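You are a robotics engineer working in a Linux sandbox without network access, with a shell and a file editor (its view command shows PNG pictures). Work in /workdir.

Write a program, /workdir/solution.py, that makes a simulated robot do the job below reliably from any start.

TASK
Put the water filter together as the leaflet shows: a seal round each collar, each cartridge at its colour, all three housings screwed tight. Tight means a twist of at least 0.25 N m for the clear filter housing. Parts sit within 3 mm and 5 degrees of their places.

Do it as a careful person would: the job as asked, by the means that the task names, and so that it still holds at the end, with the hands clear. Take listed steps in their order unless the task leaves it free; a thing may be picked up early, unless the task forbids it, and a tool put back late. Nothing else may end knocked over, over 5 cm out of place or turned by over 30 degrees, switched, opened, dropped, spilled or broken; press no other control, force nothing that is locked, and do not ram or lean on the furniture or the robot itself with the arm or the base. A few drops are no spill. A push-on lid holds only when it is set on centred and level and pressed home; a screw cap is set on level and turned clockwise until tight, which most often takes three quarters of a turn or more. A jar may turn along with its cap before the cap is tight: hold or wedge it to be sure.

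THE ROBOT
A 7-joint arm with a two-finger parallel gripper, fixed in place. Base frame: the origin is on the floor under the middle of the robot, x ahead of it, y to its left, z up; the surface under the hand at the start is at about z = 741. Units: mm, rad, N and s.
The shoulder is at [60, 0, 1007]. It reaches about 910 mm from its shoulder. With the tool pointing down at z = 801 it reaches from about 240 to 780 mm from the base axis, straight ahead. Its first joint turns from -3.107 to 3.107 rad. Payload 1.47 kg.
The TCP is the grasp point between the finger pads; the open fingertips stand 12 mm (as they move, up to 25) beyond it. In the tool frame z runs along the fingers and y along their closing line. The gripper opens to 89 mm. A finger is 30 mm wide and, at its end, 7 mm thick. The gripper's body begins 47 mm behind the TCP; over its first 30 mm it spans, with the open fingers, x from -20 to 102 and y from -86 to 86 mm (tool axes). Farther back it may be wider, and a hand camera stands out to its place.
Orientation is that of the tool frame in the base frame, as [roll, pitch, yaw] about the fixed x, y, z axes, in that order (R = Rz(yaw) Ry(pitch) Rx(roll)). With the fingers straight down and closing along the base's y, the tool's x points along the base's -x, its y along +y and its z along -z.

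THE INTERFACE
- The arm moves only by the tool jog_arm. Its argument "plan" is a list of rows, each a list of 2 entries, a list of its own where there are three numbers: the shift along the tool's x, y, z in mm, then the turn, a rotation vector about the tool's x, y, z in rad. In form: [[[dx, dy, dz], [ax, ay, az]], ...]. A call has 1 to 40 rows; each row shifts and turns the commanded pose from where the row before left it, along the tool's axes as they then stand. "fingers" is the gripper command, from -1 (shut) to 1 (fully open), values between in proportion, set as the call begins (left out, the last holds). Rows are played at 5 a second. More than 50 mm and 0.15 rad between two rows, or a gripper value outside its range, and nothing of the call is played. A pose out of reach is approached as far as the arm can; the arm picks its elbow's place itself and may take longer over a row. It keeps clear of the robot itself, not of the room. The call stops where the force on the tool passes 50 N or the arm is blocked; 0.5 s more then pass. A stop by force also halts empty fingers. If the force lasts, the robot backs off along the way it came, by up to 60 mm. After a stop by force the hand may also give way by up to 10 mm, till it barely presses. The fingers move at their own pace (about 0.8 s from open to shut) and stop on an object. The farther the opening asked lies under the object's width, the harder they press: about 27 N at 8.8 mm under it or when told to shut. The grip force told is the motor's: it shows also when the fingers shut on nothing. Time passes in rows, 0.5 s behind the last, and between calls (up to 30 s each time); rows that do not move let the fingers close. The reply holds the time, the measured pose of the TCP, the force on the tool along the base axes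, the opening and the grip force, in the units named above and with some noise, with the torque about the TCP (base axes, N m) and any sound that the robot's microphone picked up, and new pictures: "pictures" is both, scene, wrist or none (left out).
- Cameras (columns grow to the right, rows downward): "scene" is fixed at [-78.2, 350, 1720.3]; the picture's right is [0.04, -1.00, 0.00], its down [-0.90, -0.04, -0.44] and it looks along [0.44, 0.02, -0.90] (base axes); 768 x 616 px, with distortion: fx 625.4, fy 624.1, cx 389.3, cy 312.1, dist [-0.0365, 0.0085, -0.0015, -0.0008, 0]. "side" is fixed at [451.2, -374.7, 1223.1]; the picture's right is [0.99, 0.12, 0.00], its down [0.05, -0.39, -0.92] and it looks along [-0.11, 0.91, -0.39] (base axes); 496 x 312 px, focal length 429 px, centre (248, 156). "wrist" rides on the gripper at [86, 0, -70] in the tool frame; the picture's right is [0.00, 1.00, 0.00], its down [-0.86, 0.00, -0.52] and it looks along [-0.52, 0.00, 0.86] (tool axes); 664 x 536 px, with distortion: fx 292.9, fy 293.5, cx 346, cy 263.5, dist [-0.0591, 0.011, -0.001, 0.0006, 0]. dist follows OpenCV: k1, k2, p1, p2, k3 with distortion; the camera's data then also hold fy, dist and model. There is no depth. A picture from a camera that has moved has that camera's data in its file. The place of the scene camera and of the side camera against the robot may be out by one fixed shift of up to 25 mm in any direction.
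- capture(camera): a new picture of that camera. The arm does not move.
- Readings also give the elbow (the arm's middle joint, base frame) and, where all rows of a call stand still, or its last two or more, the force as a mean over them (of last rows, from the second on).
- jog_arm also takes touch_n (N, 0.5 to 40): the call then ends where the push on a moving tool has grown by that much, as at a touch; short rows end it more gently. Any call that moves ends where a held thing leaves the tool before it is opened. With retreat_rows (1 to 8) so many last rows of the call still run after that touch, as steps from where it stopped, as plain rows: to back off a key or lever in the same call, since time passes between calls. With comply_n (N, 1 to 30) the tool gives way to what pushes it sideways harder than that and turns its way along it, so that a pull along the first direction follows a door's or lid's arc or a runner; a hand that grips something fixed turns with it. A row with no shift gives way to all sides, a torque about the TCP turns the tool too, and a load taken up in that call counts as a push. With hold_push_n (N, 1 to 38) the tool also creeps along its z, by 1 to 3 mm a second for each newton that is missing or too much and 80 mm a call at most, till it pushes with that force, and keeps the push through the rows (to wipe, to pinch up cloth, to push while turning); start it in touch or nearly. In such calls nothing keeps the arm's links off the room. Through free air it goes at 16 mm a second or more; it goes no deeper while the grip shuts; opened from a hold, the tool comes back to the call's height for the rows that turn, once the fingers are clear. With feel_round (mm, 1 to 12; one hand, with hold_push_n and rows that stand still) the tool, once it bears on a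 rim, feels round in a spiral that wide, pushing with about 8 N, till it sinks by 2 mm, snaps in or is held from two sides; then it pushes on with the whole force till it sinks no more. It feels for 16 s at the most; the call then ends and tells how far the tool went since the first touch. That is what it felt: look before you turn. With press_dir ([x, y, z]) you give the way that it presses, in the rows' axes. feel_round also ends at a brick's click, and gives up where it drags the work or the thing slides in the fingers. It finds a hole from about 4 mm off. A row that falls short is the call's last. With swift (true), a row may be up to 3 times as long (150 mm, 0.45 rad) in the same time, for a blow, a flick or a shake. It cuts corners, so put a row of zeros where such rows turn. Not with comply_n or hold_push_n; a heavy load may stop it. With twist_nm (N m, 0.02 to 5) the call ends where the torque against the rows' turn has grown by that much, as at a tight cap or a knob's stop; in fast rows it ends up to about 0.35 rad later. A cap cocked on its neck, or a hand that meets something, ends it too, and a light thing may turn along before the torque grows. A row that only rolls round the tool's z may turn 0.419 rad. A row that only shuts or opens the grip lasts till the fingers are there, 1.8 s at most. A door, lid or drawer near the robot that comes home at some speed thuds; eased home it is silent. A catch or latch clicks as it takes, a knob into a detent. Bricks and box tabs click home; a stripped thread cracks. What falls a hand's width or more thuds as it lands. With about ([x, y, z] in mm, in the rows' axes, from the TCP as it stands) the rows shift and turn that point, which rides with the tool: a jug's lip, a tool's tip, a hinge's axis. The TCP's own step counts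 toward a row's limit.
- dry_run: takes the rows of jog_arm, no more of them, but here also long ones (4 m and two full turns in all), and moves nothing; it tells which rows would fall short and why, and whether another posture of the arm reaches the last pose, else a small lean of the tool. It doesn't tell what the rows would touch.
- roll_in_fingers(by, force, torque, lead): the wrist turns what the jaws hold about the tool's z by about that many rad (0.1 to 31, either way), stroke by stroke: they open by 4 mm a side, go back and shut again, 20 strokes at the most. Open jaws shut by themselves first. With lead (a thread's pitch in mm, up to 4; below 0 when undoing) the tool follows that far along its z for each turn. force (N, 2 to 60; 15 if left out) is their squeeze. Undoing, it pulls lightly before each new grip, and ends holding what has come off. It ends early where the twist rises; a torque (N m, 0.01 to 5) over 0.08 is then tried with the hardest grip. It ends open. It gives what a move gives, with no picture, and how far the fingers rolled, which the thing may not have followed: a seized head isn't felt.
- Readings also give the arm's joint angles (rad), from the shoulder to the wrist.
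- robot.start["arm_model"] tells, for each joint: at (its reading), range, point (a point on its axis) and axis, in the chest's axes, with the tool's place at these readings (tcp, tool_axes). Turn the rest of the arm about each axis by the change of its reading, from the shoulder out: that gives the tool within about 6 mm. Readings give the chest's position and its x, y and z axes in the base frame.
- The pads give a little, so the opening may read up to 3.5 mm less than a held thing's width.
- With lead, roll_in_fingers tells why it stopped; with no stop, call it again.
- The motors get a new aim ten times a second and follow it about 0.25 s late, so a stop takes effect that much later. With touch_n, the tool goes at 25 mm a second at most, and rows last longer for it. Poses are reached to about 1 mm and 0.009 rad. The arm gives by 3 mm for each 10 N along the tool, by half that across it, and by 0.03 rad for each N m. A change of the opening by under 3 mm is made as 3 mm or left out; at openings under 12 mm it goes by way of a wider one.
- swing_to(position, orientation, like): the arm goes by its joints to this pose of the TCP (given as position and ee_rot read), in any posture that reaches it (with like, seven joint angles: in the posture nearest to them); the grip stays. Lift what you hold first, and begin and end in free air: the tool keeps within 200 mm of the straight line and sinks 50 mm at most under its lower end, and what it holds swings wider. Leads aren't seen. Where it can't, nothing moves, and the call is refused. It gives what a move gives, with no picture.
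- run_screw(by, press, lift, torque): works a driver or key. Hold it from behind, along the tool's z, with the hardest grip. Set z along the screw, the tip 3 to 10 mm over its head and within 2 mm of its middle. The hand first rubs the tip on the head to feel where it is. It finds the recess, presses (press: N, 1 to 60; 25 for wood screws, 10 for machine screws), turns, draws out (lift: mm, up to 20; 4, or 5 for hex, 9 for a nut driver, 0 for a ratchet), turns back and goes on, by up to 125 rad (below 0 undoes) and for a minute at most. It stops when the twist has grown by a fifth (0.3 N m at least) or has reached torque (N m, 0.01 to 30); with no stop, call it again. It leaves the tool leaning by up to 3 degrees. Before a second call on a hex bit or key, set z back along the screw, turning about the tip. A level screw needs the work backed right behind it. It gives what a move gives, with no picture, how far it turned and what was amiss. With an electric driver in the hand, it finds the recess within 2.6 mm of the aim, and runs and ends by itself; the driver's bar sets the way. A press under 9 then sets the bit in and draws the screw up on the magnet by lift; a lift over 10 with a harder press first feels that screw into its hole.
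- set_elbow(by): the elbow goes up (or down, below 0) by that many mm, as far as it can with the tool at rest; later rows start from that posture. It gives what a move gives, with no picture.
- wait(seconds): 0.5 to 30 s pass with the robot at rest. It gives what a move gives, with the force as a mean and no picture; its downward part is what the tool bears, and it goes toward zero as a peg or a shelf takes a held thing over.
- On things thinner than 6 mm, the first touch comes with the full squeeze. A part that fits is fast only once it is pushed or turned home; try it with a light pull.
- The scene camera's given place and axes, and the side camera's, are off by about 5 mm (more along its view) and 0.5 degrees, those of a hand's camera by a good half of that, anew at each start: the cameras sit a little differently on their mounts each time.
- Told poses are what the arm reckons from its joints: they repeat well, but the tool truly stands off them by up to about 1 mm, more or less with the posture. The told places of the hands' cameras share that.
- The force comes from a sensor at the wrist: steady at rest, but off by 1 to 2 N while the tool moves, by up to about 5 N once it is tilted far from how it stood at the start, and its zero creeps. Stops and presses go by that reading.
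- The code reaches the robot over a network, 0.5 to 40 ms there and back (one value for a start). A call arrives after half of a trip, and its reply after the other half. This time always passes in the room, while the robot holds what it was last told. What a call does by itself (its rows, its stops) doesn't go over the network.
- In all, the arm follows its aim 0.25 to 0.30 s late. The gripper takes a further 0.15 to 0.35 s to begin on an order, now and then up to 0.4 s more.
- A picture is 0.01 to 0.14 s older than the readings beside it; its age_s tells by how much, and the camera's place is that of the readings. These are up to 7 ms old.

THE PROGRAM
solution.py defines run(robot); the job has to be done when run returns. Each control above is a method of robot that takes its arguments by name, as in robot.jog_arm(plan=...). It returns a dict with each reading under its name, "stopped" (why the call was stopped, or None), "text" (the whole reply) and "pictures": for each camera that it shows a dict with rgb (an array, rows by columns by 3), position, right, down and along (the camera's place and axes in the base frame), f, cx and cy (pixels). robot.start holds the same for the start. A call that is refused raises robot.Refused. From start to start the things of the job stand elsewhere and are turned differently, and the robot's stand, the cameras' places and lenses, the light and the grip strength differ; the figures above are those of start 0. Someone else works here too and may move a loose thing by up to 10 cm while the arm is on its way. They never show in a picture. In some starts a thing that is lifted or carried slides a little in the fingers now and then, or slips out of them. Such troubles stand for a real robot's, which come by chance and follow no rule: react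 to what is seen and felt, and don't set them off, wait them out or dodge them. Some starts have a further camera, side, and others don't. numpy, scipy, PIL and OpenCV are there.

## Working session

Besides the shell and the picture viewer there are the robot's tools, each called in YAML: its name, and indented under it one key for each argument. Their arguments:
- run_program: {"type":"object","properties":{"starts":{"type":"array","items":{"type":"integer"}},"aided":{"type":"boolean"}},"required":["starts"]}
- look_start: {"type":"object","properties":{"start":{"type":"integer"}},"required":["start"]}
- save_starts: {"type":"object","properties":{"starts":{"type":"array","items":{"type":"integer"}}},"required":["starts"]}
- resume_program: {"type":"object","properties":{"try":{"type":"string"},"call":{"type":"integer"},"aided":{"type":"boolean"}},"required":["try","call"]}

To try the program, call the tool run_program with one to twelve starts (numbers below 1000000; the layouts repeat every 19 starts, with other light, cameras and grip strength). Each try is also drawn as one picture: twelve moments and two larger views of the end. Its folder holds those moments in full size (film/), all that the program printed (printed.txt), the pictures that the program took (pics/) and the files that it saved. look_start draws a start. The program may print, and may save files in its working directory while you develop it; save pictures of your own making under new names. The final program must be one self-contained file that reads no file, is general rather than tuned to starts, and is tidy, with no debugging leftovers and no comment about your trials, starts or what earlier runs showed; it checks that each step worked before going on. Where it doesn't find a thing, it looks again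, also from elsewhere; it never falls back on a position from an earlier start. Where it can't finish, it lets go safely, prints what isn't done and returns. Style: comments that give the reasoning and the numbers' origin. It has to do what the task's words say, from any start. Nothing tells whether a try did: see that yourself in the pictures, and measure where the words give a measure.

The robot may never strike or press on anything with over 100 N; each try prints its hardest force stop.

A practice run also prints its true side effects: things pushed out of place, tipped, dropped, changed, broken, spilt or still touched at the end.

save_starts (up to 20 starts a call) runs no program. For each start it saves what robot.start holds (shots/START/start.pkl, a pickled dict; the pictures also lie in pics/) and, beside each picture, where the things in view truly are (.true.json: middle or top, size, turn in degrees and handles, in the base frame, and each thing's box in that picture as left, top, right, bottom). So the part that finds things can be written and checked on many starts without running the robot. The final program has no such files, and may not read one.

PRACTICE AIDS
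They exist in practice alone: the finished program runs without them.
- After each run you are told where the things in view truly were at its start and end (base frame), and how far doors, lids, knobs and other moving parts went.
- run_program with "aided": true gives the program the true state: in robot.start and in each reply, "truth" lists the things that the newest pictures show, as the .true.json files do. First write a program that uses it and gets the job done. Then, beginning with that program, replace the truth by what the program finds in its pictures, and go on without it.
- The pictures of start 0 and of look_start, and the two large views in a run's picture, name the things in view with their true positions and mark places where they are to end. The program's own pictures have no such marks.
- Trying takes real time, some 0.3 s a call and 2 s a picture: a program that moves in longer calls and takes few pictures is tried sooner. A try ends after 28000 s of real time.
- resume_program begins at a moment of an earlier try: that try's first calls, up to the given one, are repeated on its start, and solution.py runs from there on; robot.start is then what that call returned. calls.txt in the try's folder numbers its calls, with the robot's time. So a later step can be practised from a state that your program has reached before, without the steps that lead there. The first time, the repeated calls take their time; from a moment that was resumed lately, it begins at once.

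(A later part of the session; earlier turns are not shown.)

View /workdir/v/sc0.png

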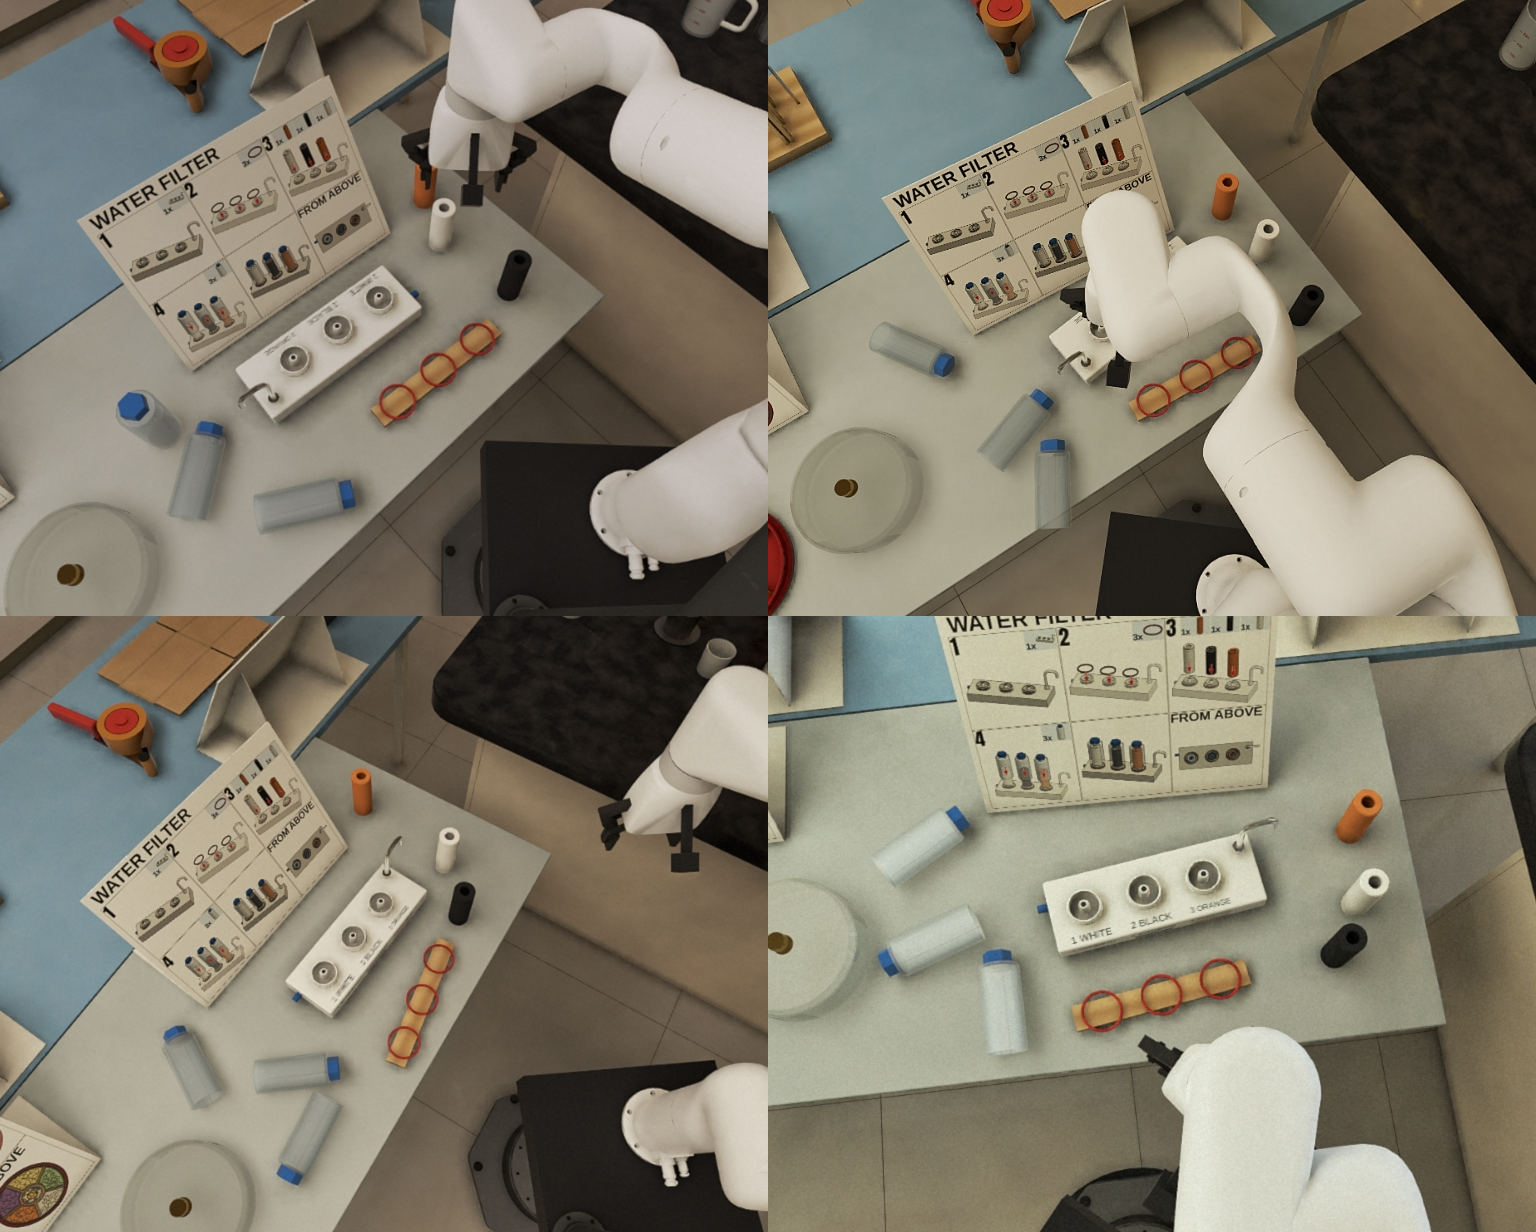

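View /workdir/v/sc1.png

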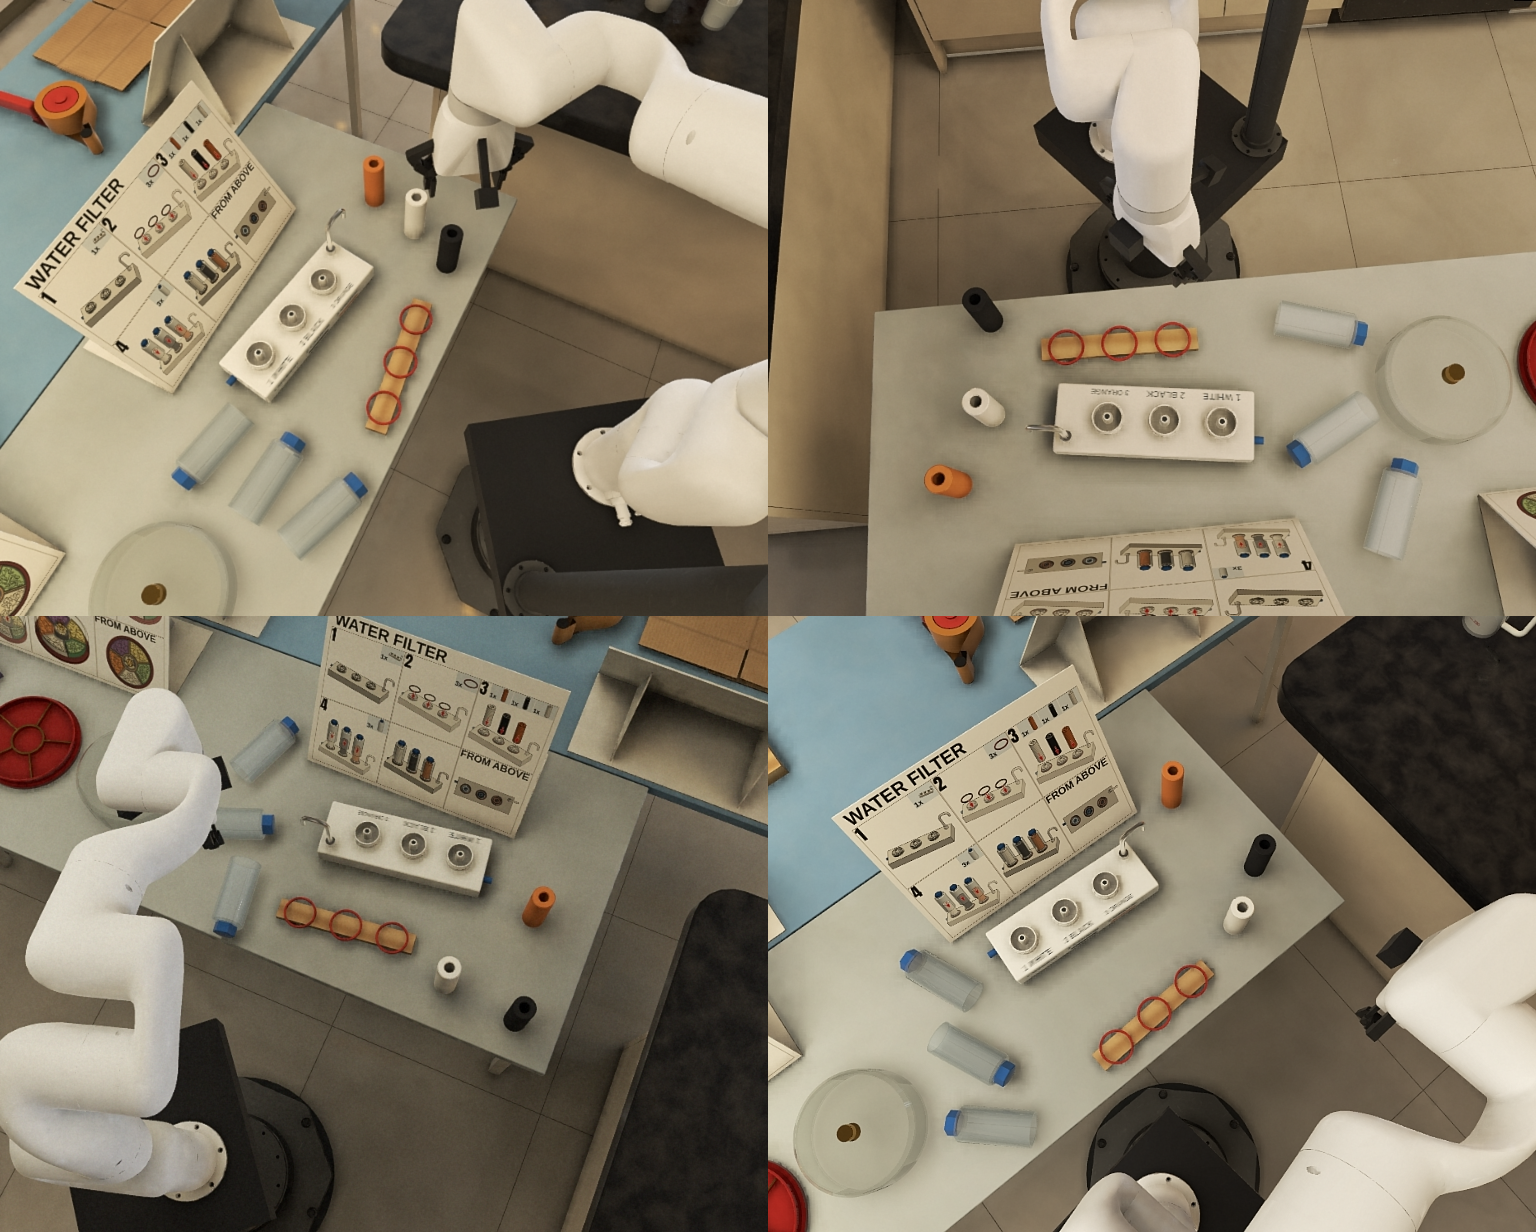

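View /workdir/v/sc2.png

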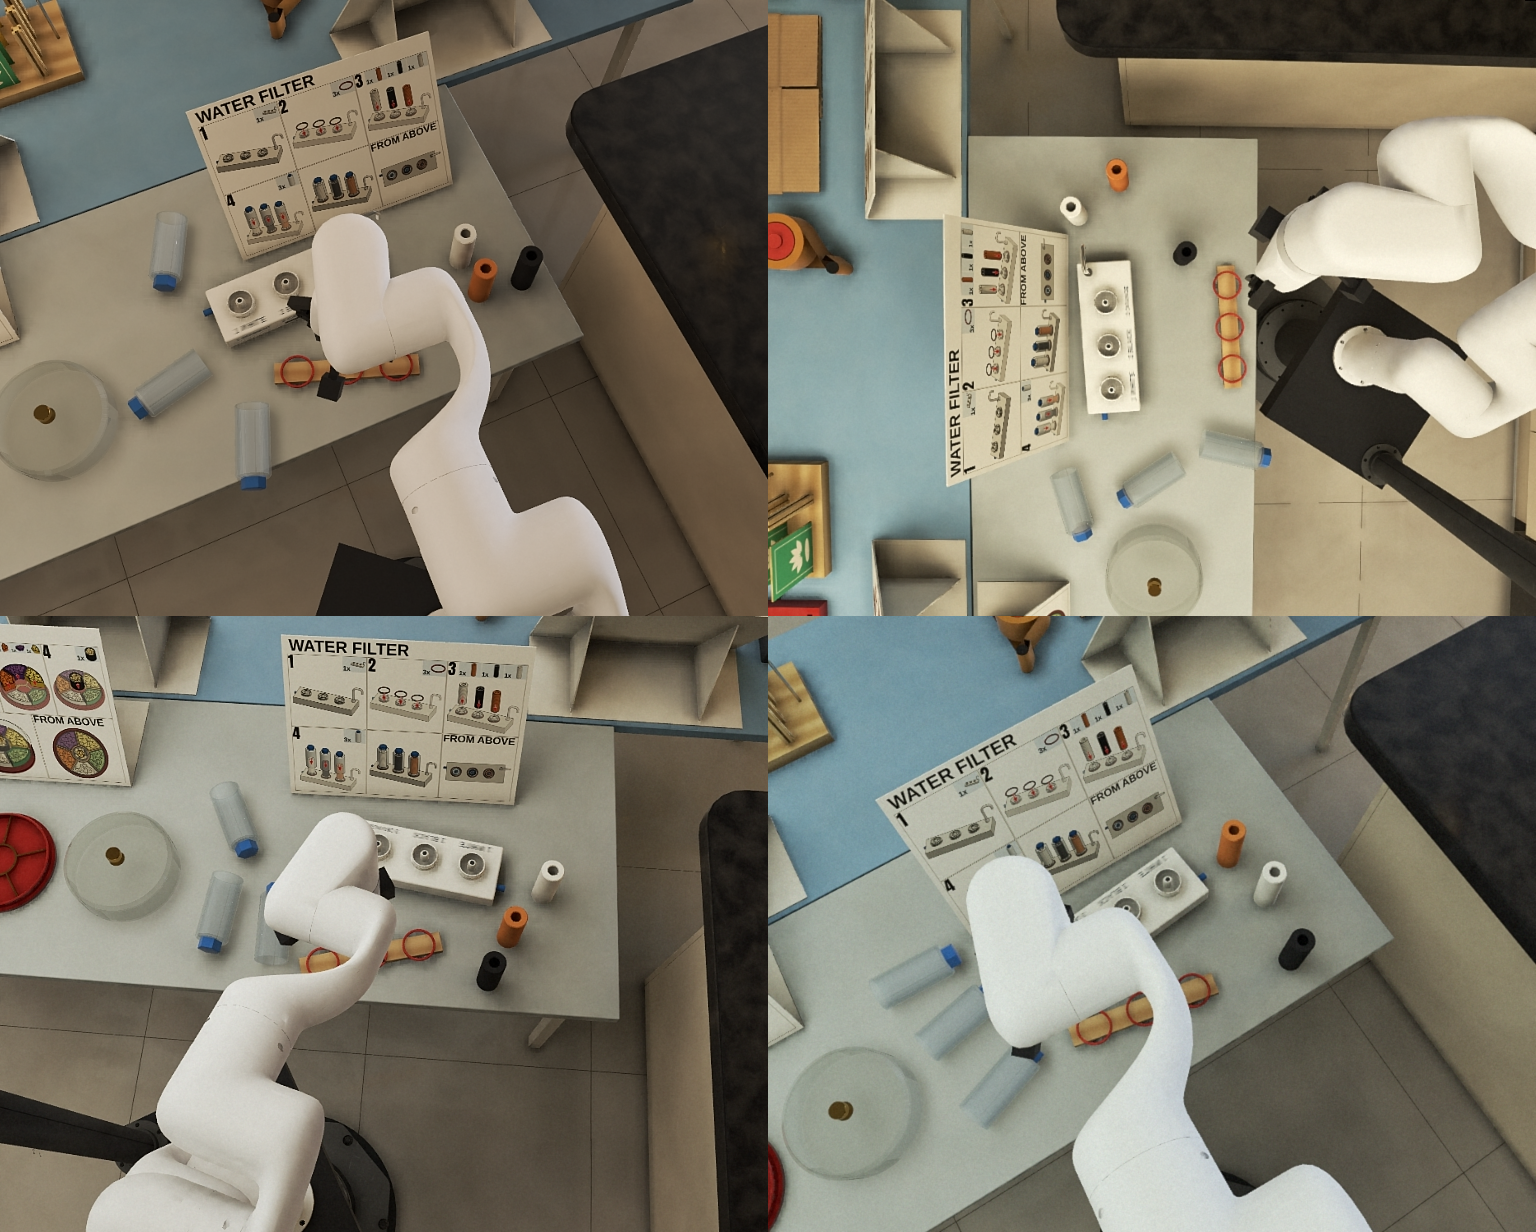

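View /workdir/v/sc3.png

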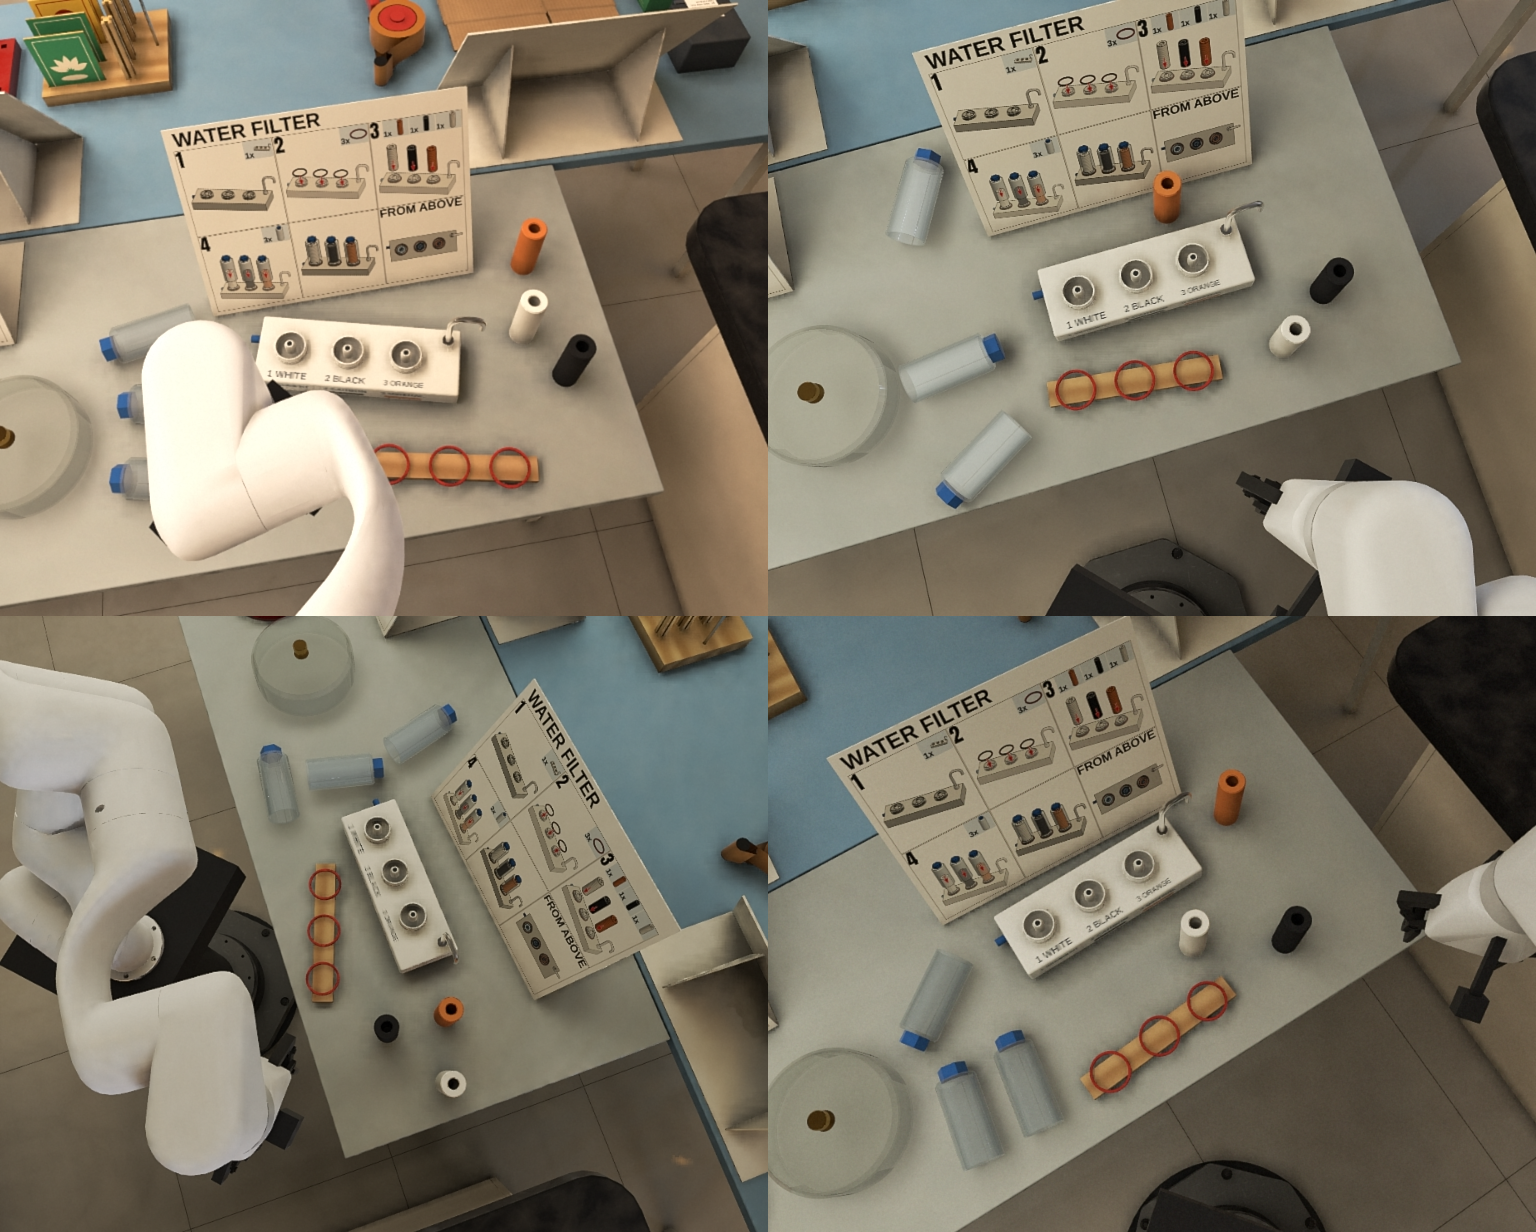

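View /workdir/v/sc4.png

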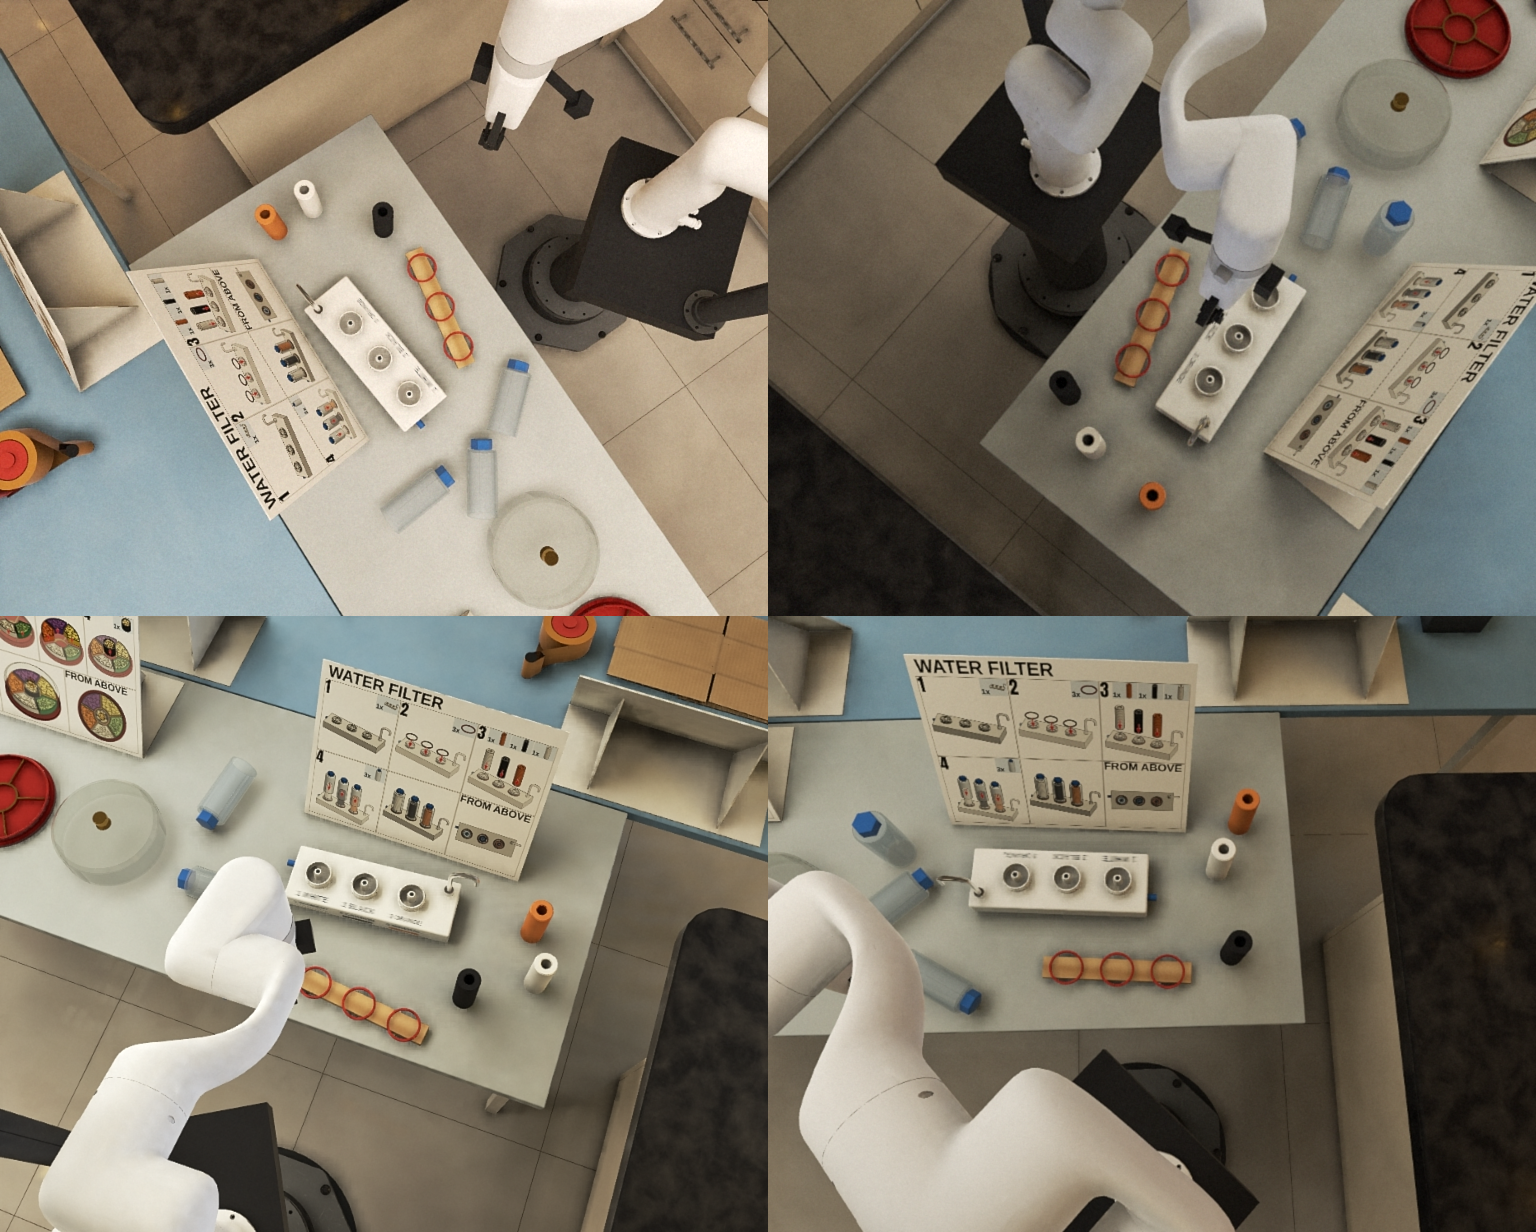

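```bash
cd /workdir; cat > tab.py <<'E'
import pickle,json,numpy as np,sys,glob
from scipy.spatial.transform import Rotation as Ro
np.set_printoptions(precision=2,suppress=True,linewidth=200)
for i in range(20):
    s=pickle.load(open(f'shots/{i}/start.pkl','rb'))
    R=Ro.from_euler('xyz',s['ee_rot']).as_matrix();p=np.array(s['position'])
    print('==',i,p,s['ee_rot'],s['chest position'],s['arm_model']['point'][0],s['joint angles'],s['grip_width'],list(s['pictures']))
    w=s['pictures']['wrist']
    print('  wrist',R.T@(w['position']-p),R.T@w['right'],R.T@w['along'],w['f'],w['rgb'].shape, 'scene',s['pictures']['scene']['position'],s['pictures']['scene']['f'])
    T={}
    for f in glob.glob(f'shots/{i}/pics/*.true.json'):
        for t in json.load(open(f))['things']: T[(t['name'],tuple(t['centre']))]=t
    print('  ',' | '.join(f"{k[0].split()[0][:2]}{k[0].split()[-1][:4]} {[int(x) for x in t['centre']]} {t['yaw']:.0f}" for k,t in sorted(T.items()) if 'ring' not in k[0]))
E
python3 tab.py
```

```text
== 0 [ 456.7  276.6 1012. ] [-3.141, 0.0, 3.142] [-0.1, -0.1, 1007.1] [60.0, 0.0, 0.0] [0.531, 0.021, 0.079, 1.887, -0.002, 1.234, -2.531] 88.8 ['scene', 'wrist', 'side']
  wrist [ 84.    -0.31 -70.6 ] [ 0.  1. -0.] [-0.52  0.    0.86] 292.9 (536, 664, 3) scene [ -78.2  350.  1720.3] 625.4
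   blcart [426, 170, 796] 50 | clhous [52, 481, 770] -75 | clhous [93, 644, 770] -5 | clhous [156, 718, 811] -64 | orcart [612, 319, 796] 16 | serest [272, 291, 747] -49 | wabase [307, 471, 804] 132 | waleaf [466, 598, 874] -48 | whcart [521, 290, 796] 131
== 1 [ 398.7  202.3 1037.8] [-3.142, 0.0, -3.14] [-0.2, -0.2, 1006.9] [60.0, 0.0, 0.0] [0.946, -0.307, -0.354, 2.129, -0.108, 1.302, -2.506] 88.7 ['scene', 'wrist', 'side']
  wrist [ 84.1   -0.24 -70.7 ] [0. 1. 0.] [-0.52 -0.    0.86] 292.9 (536, 664, 3) scene [ 138.2  137.8 1813.9] 620.0
   blcart [542, -72, 798] -33 | clhous [193, 313, 772] 11 | clhous [275, 387, 772] -30 | clhous [380, 593, 772] -106 | orcart [738, 88, 798] 94 | serest [405, 102, 749] -53 | wabase [508, 231, 806] 138 | waleaf [633, 398, 876] -52 | whcart [655, 10, 798] 133
== 2 [ 445.9   61.9 1051.5] [3.139, 0.002, -3.141] [0.0, 0.2, 1007.0] [60.0, 0.0, 0.0] [1.492, -0.698, -0.977, 2.07, -0.564, 1.517, -2.468] 88.8 ['scene', 'wrist', 'side']
  wrist [ 84.26   0.33 -70.97] [-0.  1.  0.] [-0.52 -0.    0.86] 292.9 (536, 664, 3) scene [  17.5  476.8 1771.6] 575.9
   blcart [474, 294, 801] 34 | clhous [85, 588, 775] 150 | clhous [193, 603, 775] -88 | clhous [218, 786, 775] 28 | orcart [739, 463, 801] 119 | wabase [442, 482, 809] -40 | whcart [589, 307, 801] 50
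== 3 [ 369.4  129.6 1071.1] [-3.142, 0.0, 3.14] [-0.1, -0.1, 1007.1] [60.0, 0.0, 0.0] [1.169, -0.606, -0.564, 2.189, -0.309, 1.487, -2.424] 88.9 ['scene', 'wrist', 'side']
  wrist [ 84.   -0.2 -71.1] [-0.  1. -0.] [-0.52 -0.    0.86] 292.9 (536, 664, 3) scene [ 318.4  161.5 1796.1] 745.7
   blcart [647, 85, 794] -148 | clhous [331, 431, 768] 42 | clhous [342, 564, 768] 150 | clhous [453, 663, 768] -18 | orcart [820, 161, 794] -93 | serest [462, 256, 745] -41 | wabase [582, 339, 802] -42 | whcart [728, 98, 794] -151
== 4 [ 448.4  199.6 1018.6] [3.142, 0.0, 3.141] [-0.0, -0.2, 1007.0] [60.0, 0.0, 0.0] [0.834, -0.147, -0.337, 2.042, -0.051, 1.237, -2.625] 88.8 ['scene', 'wrist', 'side']
  wrist [ 84.3   -0.38 -70.7 ] [ 0.  1. -0.] [-0.52  0.    0.86] 292.9 (536, 664, 3) scene [ -42.7  375.5 1699.7] 575.0
   blcart [465, 197, 801] -38 | clhous [52, 462, 775] -56 | clhous [119, 541, 775] -39 | clhous [176, 631, 775] 135 | orcart [632, 310, 801] -164 | serest [281, 313, 752] -27 | wabase [392, 469, 809] -43 | whcart [548, 245, 801] -15
== 5 [ 264.2  282.3 1014.4] [-3.142, 0.002, -3.141] [0.1, 0.1, 1007.1] [60.0, 0.0, 0.0] [0.944, -0.44, 0.0, 2.328, 0.0, 1.253, -2.197] 88.8 ['scene', 'wrist', 'side']
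  wrist [ 84.06  -0.32 -70.97] [0. 1. 0.] [-0.52 -0.    0.86] 292.9 (536, 664, 3) scene [ 508.7  541.5 1816.2] 694.0
   blcart [457, 95, 790] -72 | clhous [95, 483, 764] 123 | clhous [213, 603, 764] -12 | clhous [231, 743, 764] -155 | orcart [664, 259, 790] -134 | serest [338, 273, 741] -41 | wabase [394, 398, 798] -48 | whcart [557, 213, 790] -51
== 6 [263.  461.6 990.7] [3.141, 0.0, 3.141] [0.1, -0.1, 1007.0] [60.0, 0.0, 0.0] [1.143, 0.099, 0.014, 1.854, -0.002, 1.189, -1.984] 88.8 ['scene', 'wrist', 'side']
  wrist [ 84.2   -0.21 -70.8 ] [ 0.  1. -0.] [-0.52  0.    0.86] 292.9 (536, 664, 3) scene [ 368.8 -127.5 2098.3] 791.7
   blcart [648, 51, 789] -15 | clhous [252, 409, 763] -122 | clhous [291, 548, 763] -20 | clhous [387, 681, 763] 30 | cllid [132, 698, 775] -41 | orcart [747, 216, 789] 96 | serest [424, 304, 740] -34 | wabase [563, 410, 797] 147 | whcart [557, 151, 789] -42
== 7 [  71.2 -424.2 1043.2] [3.141, 0.0, -3.14] [0.2, -0.2, 1007.0] [60.0, 0.0, 0.0] [-1.532, -0.185, -0.01, 2.021, -0.002, 1.306, 1.599] 88.8 ['scene', 'wrist', 'side']
  wrist [ 84.1    0.08 -70.9 ] [0. 1. 0.] [-0.52 -0.    0.86] 292.9 (536, 664, 3) scene [ 218.2 -134.8 1752.9] 579.6
   blcart [343, -550, 789] -140 | clhous [353, 91, 763] 40 | clhous [455, 36, 763] -163 | clhous [597, -13, 763] 14 | orcart [549, -545, 789] 21 | serest [289, -225, 740] -95 | wabase [516, -265, 797] -101 | whcart [297, -442, 789] 53
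== 8 [ 391.4  247.3 1086.7] [-3.141, 0.002, 3.14] [0.0, 0.1, 1007.2] [60.0, 0.0, 0.0] [0.761, -0.222, -0.103, 1.93, -0.024, 1.431, -2.477] 88.8 ['scene', 'wrist', 'side']
  wrist [ 84.06   0.02 -70.87] [-0.  1. -0.] [-0.52  0.    0.86] 292.9 (536, 664, 3) scene [  72.6  128.4 2063.2] 791.7
   blcart [697, 44, 786] 75 | clhous [265, 397, 760] 22 | clhous [320, 569, 760] 145 | clhous [550, 666, 760] -163 | orcart [651, 112, 786] 135 | serest [443, 294, 737] -69 | wabase [563, 420, 794] -48 | whcart [705, 162, 786] 147
== 9 [ 392.2   -5.8 1106.1] [3.142, 0.0, 3.14] [0.1, -0.0, 1006.8] [60.0, 0.0, 0.0] [1.41, -0.956, -0.789, 2.039, -0.644, 1.827, -2.443] 88.7 ['scene', 'wrist', 'side']
  wrist [ 84.2   -0.16 -70.8 ] [ 0.  1. -0.] [-0.52  0.    0.86] 292.9 (536, 664, 3) scene [ 521.9  135.4 1823.7] 520.6
   blcart [489, 30, 800] -142 | clhous [187, 305, 774] -161 | clhous [299, 450, 774] 66 | clhous [404, 573, 774] 139 | orcart [677, -27, 800] 152 | serest [331, 100, 751] -54 | wabase [530, 241, 808] -54 | whcart [710, 75, 800] 118
== 10 [346.7 277.1 999.9] [3.141, 0.0, 3.142] [0.2, 0.0, 1006.9] [60.0, 0.0, 0.0] [0.757, -0.258, 0.01, 2.213, 0.002, 1.185, -2.375] 88.8 ['scene', 'wrist', 'side']
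  wrist [ 84.1   -0.22 -71.  ] [0. 1. 0.] [-0.52 -0.    0.86] 292.9 (536, 664, 3) scene [ 233.7  -77.6 2075.3] 791.7
   blcart [537, 175, 785] -49 | clhous [165, 486, 759] -126 | clhous [247, 426, 759] 62 | clhous [261, 639, 759] -94 | orcart [606, 229, 785] -156 | serest [375, 305, 736] -15 | wabase [518, 431, 793] 141 | whcart [702, 274, 785] -139
== 11 [ 435.7  308.7 1017.3] [-3.142, 0.0, 3.141] [-0.0, 0.0, 1007.0] [60.0, 0.0, 0.0] [0.637, 0.028, 0.052, 1.862, -0.002, 1.25, -2.45] 88.8 ['scene', 'wrist', 'side']
  wrist [ 84.1   -0.12 -70.7 ] [-0.  1.  0.] [-0.52 -0.    0.86] 292.9 (536, 664, 3) scene [ 258.9  148.3 1780.6] 645.8
   blcart [606, -4, 786] 125 | clhous [318, 407, 760] -28 | clhous [400, 501, 760] -35 | clhous [456, 592, 760] -48 | cllid [226, 623, 772] -47 | orcart [771, 129, 786] 120 | serest [475, 220, 737] -58 | wabase [606, 293, 794] 139 | waleaf [747, 438, 864] -46 | whcart [710, 54, 786] -143
== 12 [ 242.8  405.  1002.5] [3.141, 0.0, -3.141] [0.2, 0.1, 1007.0] [60.0, 0.0, 0.0] [1.108, -0.105, 0.038, 2.056, 0.003, 1.192, -1.997] 88.8 ['scene', 'wrist', 'side']
  wrist [ 85.3    0.09 -70.4 ] [-0.  1.  0.] [-0.52 -0.    0.86] 292.9 (536, 664, 3) scene [ 187.9  181.2 1715. ] 682.7
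   blcart [657, 241, 787] 79 | clhous [157, 569, 761] 130 | clhous [236, 649, 761] 135 | clhous [287, 753, 761] 152 | orcart [772, 403, 787] 10 | serest [431, 286, 738] -51 | wabase [472, 483, 795] -54 | whcart [671, 332, 787] -87
== 13 [ 357.7   24.  1094.3] [-3.14, 0.0, 3.141] [-0.1, 0.1, 1006.7] [60.0, 0.0, 0.0] [1.388, -1.005, -0.705, 2.161, -0.599, 1.808, -2.34] 88.9 ['scene', 'wrist', 'side']
  wrist [ 84.    -0.36 -70.6 ] [ 0.  1. -0.] [-0.52  0.    0.86] 292.9 (536, 664, 3) scene [ 325.6  167.1 1811.8] 730.0
   blcart [684, 91, 804] 151 | clhous [228, 395, 778] 167 | clhous [323, 500, 778] -37 | clhous [512, 690, 778] 19 | orcart [681, 355, 804] -140 | serest [431, 268, 755] -51 | wabase [575, 322, 812] -44 | whcart [583, 107, 804] 119
== 14 [ 454.4  -89.9 1025.2] [3.142, 0.0, -3.14] [0.0, 0.1, 1006.9] [60.0, 0.0, 0.0] [-1.724, -0.826, 1.086, 2.079, 0.707, 1.539, 2.3] 88.9 ['scene', 'wrist', 'side']
  wrist [ 84.4   -0.39 -70.7 ] [ 0.  1. -0.] [-0.52  0.    0.86] 292.9 (536, 664, 3) scene [ 565.8   -5.2 1767.6] 587.1
   blcart [537, 64, 794] -91 | clhous [160, 384, 768] 129 | clhous [263, 459, 768] 32 | clhous [356, 594, 768] 62 | orcart [615, 131, 794] -53 | serest [362, 174, 745] -64 | wabase [449, 299, 802] -44 | whcart [664, 31, 794] 108
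== 15 [ 527.9   -2.4 1001.8] [-3.142, 0.0, 3.142] [-0.0, -0.1, 1006.9] [60.0, 0.0, 0.0] [1.815, -0.974, -1.276, 1.894, -0.915, 1.62, -2.464] 88.9 ['scene', 'wrist', 'side']
  wrist [ 84.    -0.24 -70.9 ] [-0.  1.  0.] [-0.52 -0.    0.85] 292.9 (536, 664, 3) scene [ 224.7  237.1 1745.6] 695.2
   blcart [555, 154, 789] -157 | clhous [172, 496, 763] 42 | clhous [239, 437, 763] 43 | clhous [299, 603, 763] 178 | orcart [726, 299, 789] -31 | serest [359, 284, 740] -35 | wabase [533, 431, 797] -38 | whcart [506, 283, 789] -39
== 16 [ 426.5   86.1 1039. ] [3.141, 0.0, 3.141] [0.1, 0.0, 1007.0] [60.0, 0.0, 0.0] [1.508, -0.731, -0.939, 2.145, -0.571, 1.497, -2.382] 88.7 ['scene', 'wrist', 'side']
  wrist [ 84.2   -0.41 -71.  ] [0. 1. 0.] [-0.52  0.    0.86] 292.9 (536, 664, 3) scene [ 448.6  500.1 1769.8] 515.4
   blcart [562, 232, 801] -146 | clhous [221, 464, 775] -86 | clhous [224, 622, 775] -70 | clhous [321, 695, 775] -122 | orcart [761, 309, 801] -58 | serest [403, 345, 752] -46 | wabase [497, 469, 809] -30 | whcart [711, 241, 801] 98
== 17 [ 451.4 -102.9 1002.9] [-3.141, 0.0, -3.141] [0.0, 0.1, 1006.9] [60.0, 0.0, 0.0] [-1.749, -0.827, 1.119, 2.131, 0.726, 1.484, 2.264] 88.8 ['scene', 'wrist', 'side']
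  wrist [ 84.1   -0.49 -71.  ] [-0.  1. -0.] [-0.52  0.    0.86] 292.9 (536, 664, 3) scene [ 559.  -405.8 2028.3] 791.7
   blcart [307, -328, 791] 59 | clhous [345, 221, 765] 73 | clhous [487, 185, 765] 104 | clhous [591, 190, 805] -105 | orcart [515, -388, 791] 175 | serest [345, -141, 742] -78 | wabase [487, -125, 799] -89 | waleaf [736, -28, 868] -95 | whcart [391, -376, 791] -15
== 18 [ 239.5  343.9 1022.3] [-3.141, 0.0, 3.138] [0.1, 0.1, 1006.9] [60.0, 0.0, 0.0] [1.009, -0.305, 0.07, 2.192, 0.023, 1.253, -2.07] 88.7 ['scene', 'wrist', 'side']
  wrist [ 84.1   -0.54 -71.  ] [0. 1. 0.] [-0.52  0.    0.86] 292.9 (536, 664, 3) scene [ 310.   -20.8 2066.5] 791.7
   blcart [519, 332, 787] -45 | clhous [121, 469, 761] -79 | clhous [127, 602, 761] 150 | clhous [161, 792, 761] -128 | orcart [664, 427, 787] 62 | serest [340, 352, 738] -37 | wabase [406, 543, 795] -26 | whcart [647, 335, 787] 88
== 19 [  50.   479.8 1032.3] [-3.142, 0.0, 3.141] [0.1, 0.0, 1007.0] [60.0, 0.0, 0.0] [1.587, 0.003, 0.003, 1.848, 0.0, 1.29, -1.55] 88.8 ['scene', 'wrist', 'side']
  wrist [ 84.3   -0.22 -70.9 ] [0. 1. 0.] [-0.52 -0.    0.86] 292.9 (536, 664, 3) scene [ 195.6  155.5 1743.1] 584.6
   blcart [426, 170, 794] 50 | clhous [52, 481, 768] -75 | clhous [93, 644, 768] -5 | clhous [156, 718, 809] -64 | cllid [-61, 779, 780] -45 | orcart [612, 319, 794] 16 | serest [272, 291, 745] -49 | wabase [307, 471, 802] 132 | whcart [521, 290, 794] 131
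```

```bash
cd /workdir; cat > lib0.py <<'E'
import numpy as np, cv2, pickle, time
from scipy.spatial.transform import Rotation as Ro
np.set_printoptions(precision=2,suppress=True,linewidth=200)
Z=np.array([0,0,1.])
def unit(v): v=np.asarray(v,float); return v/np.linalg.norm(v)
def hd(a): return np.array([np.cos(a),np.sin(a),0.])
def frame(z,x):
    z=unit(z); y=unit(np.cross(z,x)); return np.column_stack([np.cross(y,z),y,z])
def down(a): return frame(-Z,hd(a))
class Arm:
    def __init__(s,robot):
        s.r=robot; s.take(robot.start); s.n=0
    def take(s,rep):
        s.rep=rep; s.p=np.array(rep['position'],float); s.R=Ro.from_euler('xyz',rep['ee_rot']).as_matrix(); return rep
    def rows(s,p,R,step=40,turn=0.12):
        w=Ro.from_matrix(s.R.T@R).as_rotvec(); d=np.array(p)-s.p
        n=int(max(1,np.ceil(np.linalg.norm(d)/step),np.ceil(np.linalg.norm(w)/turn)))
        return [[list((s.R@Ro.from_rotvec(w*i/n).as_matrix()).T@d/n),list(w/n)] for i in range(n)]
    def go(s,p,R=None,step=40,turn=0.12,**k):
        R=s.R if R is None else R
        rows=s.rows(p,R,step,turn)
        while rows:
            s.take(s.r.jog_arm(plan=rows[:40],**k)); rows=rows[40:]
            if s.rep['stopped']: break
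        s.show('go',np.array(p)-s.p,np.degrees(Ro.from_matrix(s.R.T@R).as_rotvec()))
        return s.rep
    def show(s,*a):
        r=s.rep; print(*a,'| t',r['time'],s.p,'F',r['ft_force'],'T',r['torque'],'w',r['grip_width'],r['grasp_force'],r['stopped'],r.get('sound',''))
    def grip(s,w,n=1):
        s.take(s.r.jog_arm(plan=[[[0,0,0],[0,0,0]]]*n,fingers=float(np.clip(w/44.5-1,-1,1)))); s.show('grip',w)
    def pic(s,c='wrist',name=None):
        rep=s.r.capture(camera=c); s.n+=1
        pickle.dump(rep,open(f'{name or s.n}.pkl','wb'))
        return rep
E
cat lib0.py > solution.py; cat >> solution.py <<'E'
def run(robot):
    a=Arm(robot)
    T=robot.start['truth']; print(T)
    T=T['things'] if isinstance(T,dict) else T
    g=lambda n:[t for t in T if n in t['name']]
    b=g('base')[0]; c=np.array(b['centre']); yaw=np.radians(b['yaw']); tz=b['foot_top_z'][0]
    back=np.arctan2(-c[1],-c[0])
    cam=np.array([84,0,-70.7])
    def view(pt,dist,el,az):
        d=-(hd(az)*np.cos(el)+Z*np.sin(el))
        Rc=frame(d,hd(az)+Z*(-0.0))
        R=Rc@Ro.from_rotvec([0,0.545,0]).as_matrix()
        a.go(pt-d*dist-R@cam,R); r=a.pic(); return r
    c[2]=tz+40
    r=view(c,260,np.radians(89),back); print(r['text'],r.keys())
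    print(robot.dry_run(plan=[[[0,0,-1000],[0,0,0]]]))
    view(c,170,np.radians(89),back)
    view(c,170,np.radians(59),back)
    a.pic('scene');a.pic('side')
    a.go(a.p+[0,0,150])
    l=np.array(g('leaflet')[0]['centre'])
    view(l+[-20,-20,10],280,np.radians(40),back)
    view(c,330,np.radians(35),back)
    view(np.array(g('rest')[0]['centre']),170,np.radians(75),back)
    a.go(a.p+[0,0,150])
    view(np.array(g('housing')[0]['centre']),220,np.radians(75),-1.6)
    a.go(a.p+[0,0,100])
    view(np.array(g('housing')[1]['centre']),300,np.radians(59),-1.6)
    print(a.rep['text'])
E
```

```text
(no output)
```

run_program:
  starts: [0]
  aided: true

```text
start 0: the program ran to its end; ended at 19 s after 22 calls; force stops 0; side effects: none; picture: runs/002_start0/film.png
truly, at the start (base frame, mm): water filter base middle [307.0, 471.0, 804.0], turned 132.0 degrees; red seal ring middle [216.0, 355.0, 755.0], turned -49.0 degrees; white filter cartridge middle [521.0, 290.0, 796.0], turned 131.0 degrees; red seal ring middle [272.0, 291.0, 755.0], turned -49.0 degrees; black filter cartridge middle [426.0, 170.0, 796.0], turned 50.0 degrees; red seal ring middle [329.0, 227.0, 755.0], turned -49.0 degrees; orange filter cartridge middle [612.0, 319.0, 796.0], turned 16.0 degrees; clear filter housing middle [52.0, 481.0, 770.0], turned -75.0 degrees; clear filter housing middle [93.0, 644.0, 770.0], turned -5.0 degrees; clear filter housing middle [156.0, 718.0, 811.0], turned -64.0 degrees; seal rest middle [272.0, 291.0, 747.0], turned -49.0 degrees; water filter leaflet middle [466.0, 598.0, 874.0], turned -48.0 degrees
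truly, at the end (base frame, mm): water filter base middle [307.0, 471.0, 804.0], turned 132.0 degrees; red seal ring middle [216.0, 355.0, 755.0], turned -49.0 degrees; white filter cartridge middle [521.0, 290.0, 796.0], turned 131.0 degrees; red seal ring middle [272.0, 291.0, 755.0], turned -49.0 degrees; black filter cartridge middle [426.0, 170.0, 796.0], turned 50.0 degrees; red seal ring middle [329.0, 227.0, 755.0], turned -49.0 degrees; orange filter cartridge middle [612.0, 319.0, 796.0], turned 16.0 degrees; clear filter housing middle [52.0, 481.0, 770.0], turned -75.0 degrees; clear filter housing middle [93.0, 644.0, 770.0], turned -5.0 degrees; clear filter housing middle [156.0, 718.0, 811.0], turned -64.0 degrees; clear sweets lid middle [-61.0, 779.0, 782.0], turned -45.0 degrees; water filter leaflet middle [466.0, 598.0, 874.0], turned -48.0 degrees; seal rest middle [272.0, 291.0, 747.0], turned -49.0 degrees
ilt': 0, 'foot_top_z': [741.0, 851.0]}, {'name': 'clear filter housing', 'centre': [52.0, 481.0, 770.0], 'size': [58.0, 58.0, 139.0], 'yaw': -75.0, 'tilt': 90, 'foot_top_z': [741.0, 799.0]}, {'name': 'clear filter housing', 'centre': [93.0, 644.0, 770.0], 'size': [58.0, 58.0, 139.0], 'yaw': -5.0, 'tilt': 90, 'foot_top_z': [741.0, 799.0]}, {'name': 'clear filter housing', 'centre': [156.0, 718.0, 811.0], 'size': [58.0, 58.0, 139.0], 'yaw': -64.0, 'tilt': 0, 'foot_top_z': [741.0, 880.0]}, {'name': 'water filter leaflet', 'centre': [466.0, 598.0, 874.0], 'size': [420.0, 193.0, 265.0], 'yaw': -48.0, 'tilt': 0, 'foot_top_z': [741.0, 1007.0]}, {'name': 'seal rest', 'centre': [272.0, 291.0, 747.0], 'size': [250.0, 36.0, 12.0], 'yaw': -49.0, 'tilt': 0, 'foot_top_z': [741.0, 753.0]}], 'pictures': {}}
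go [ 0.78 -0.1   1.4 ] [-0.25 -0.37  0.27] | t 4.0 [324.8 499.6 846.2] F [-0.2, -1.0, -0.4] T [0.11, -0.02, -0.02] w 88.8 0.0 None 
go [-0.39 -0.21 -0.81] [0.03 0.23 0.03] | t 5.6 [305.3 468.  856.5] F [0.1, -0.3, -0.1] T [0.03, 0.0, 0.0] w 88.8 0.1 None 
go [0.5 0.1 0. ] [ 0.06 -0.   -0.  ] | t 7.0 [ 304.8  467.9 1006.5] F [0.2, 0.0, 0.1] T [-0.01, 0.03, -0.01] w 88.8 0.0 None 
go [-1.07  0.8  -0.12] [-0.29  0.02 -0.25] | t 8.3 [ 385.8  483.2 1024.2] F [0.5, 0.4, 0.1] T [-0.06, 0.05, 0.0] w 88.8 0.1 None 
go [ 0.23 -0.08  0.14] [0.06 0.23 0.08] | t 10.8 [216.7 332.9 939.3] F [0.5, 0.5, 0.3] T [-0.1, 0.07, 0.01] w 88.8 0.0 None 
go [ 0.53 -0.04  0.15] [ 0.15 -0.28  0.19] | t 12.7 [280.7 305.2 819.7] F [-0.1, -0.7, 0.1] T [0.1, -0.03, -0.01] w 88.8 0.1 None 
go [ 0.1 -0.7 -0.7] [-0.    0.34  0.  ] | t 14.1 [280.6 305.9 970.4] F [0.1, -0.8, 0.0] T [0.11, 0.01, -0.02] w 88.8 0.0 None 
go [0.52 0.16 0.85] [-0.03 -0.56 -0.22] | t 16.5 [ 51.6 484.8 890.3] F [-0.3, -0.5, 0.1] T [0.06, -0.04, 0.01] w 88.8 0.0 None 
go [-0.7  1.3  0.1] [ 0.    0.17 -0.  ] | t 17.7 [ 52.3 483.5 990.2] F [-0.2, -0.6, -0.3] T [0.07, -0.03, 0.01] w 88.8 0.1 None 
go [-0.17 -1.16 -0.18] [ 0.2  -0.29  0.29] | t 18.9 [ 91.1 574.4 956.3] F [-0.2, 0.1, 0.2] T [0.01, -0.02, 0.0] w 88.8 0.1 None 
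time: 18.9
position: [91.1, 574.4, 956.3]
ee_rot: [3.138, -0.009, -1.595]
ft_force: [-0.2, 0.1, 0.2]
torque: [0.01, -0.02, 0.0]
grip_width: 88.8
grasp_force: 0.1
joint angles: [0.649, 0.7, 1.203, 1.552, -0.658, 1.358, -2.768]
elbow: [192.0, 162.2, 1219.0]
joints allow a turn about the tool's z of: [6.109, -0.349]
chest position: [-0.1, -0.1, 1007.1]
chest axes: [[1.0, 0.0, 0.0], [0.0, 1.0, 0.0], [0.0, 0.0, 1.0]]
```

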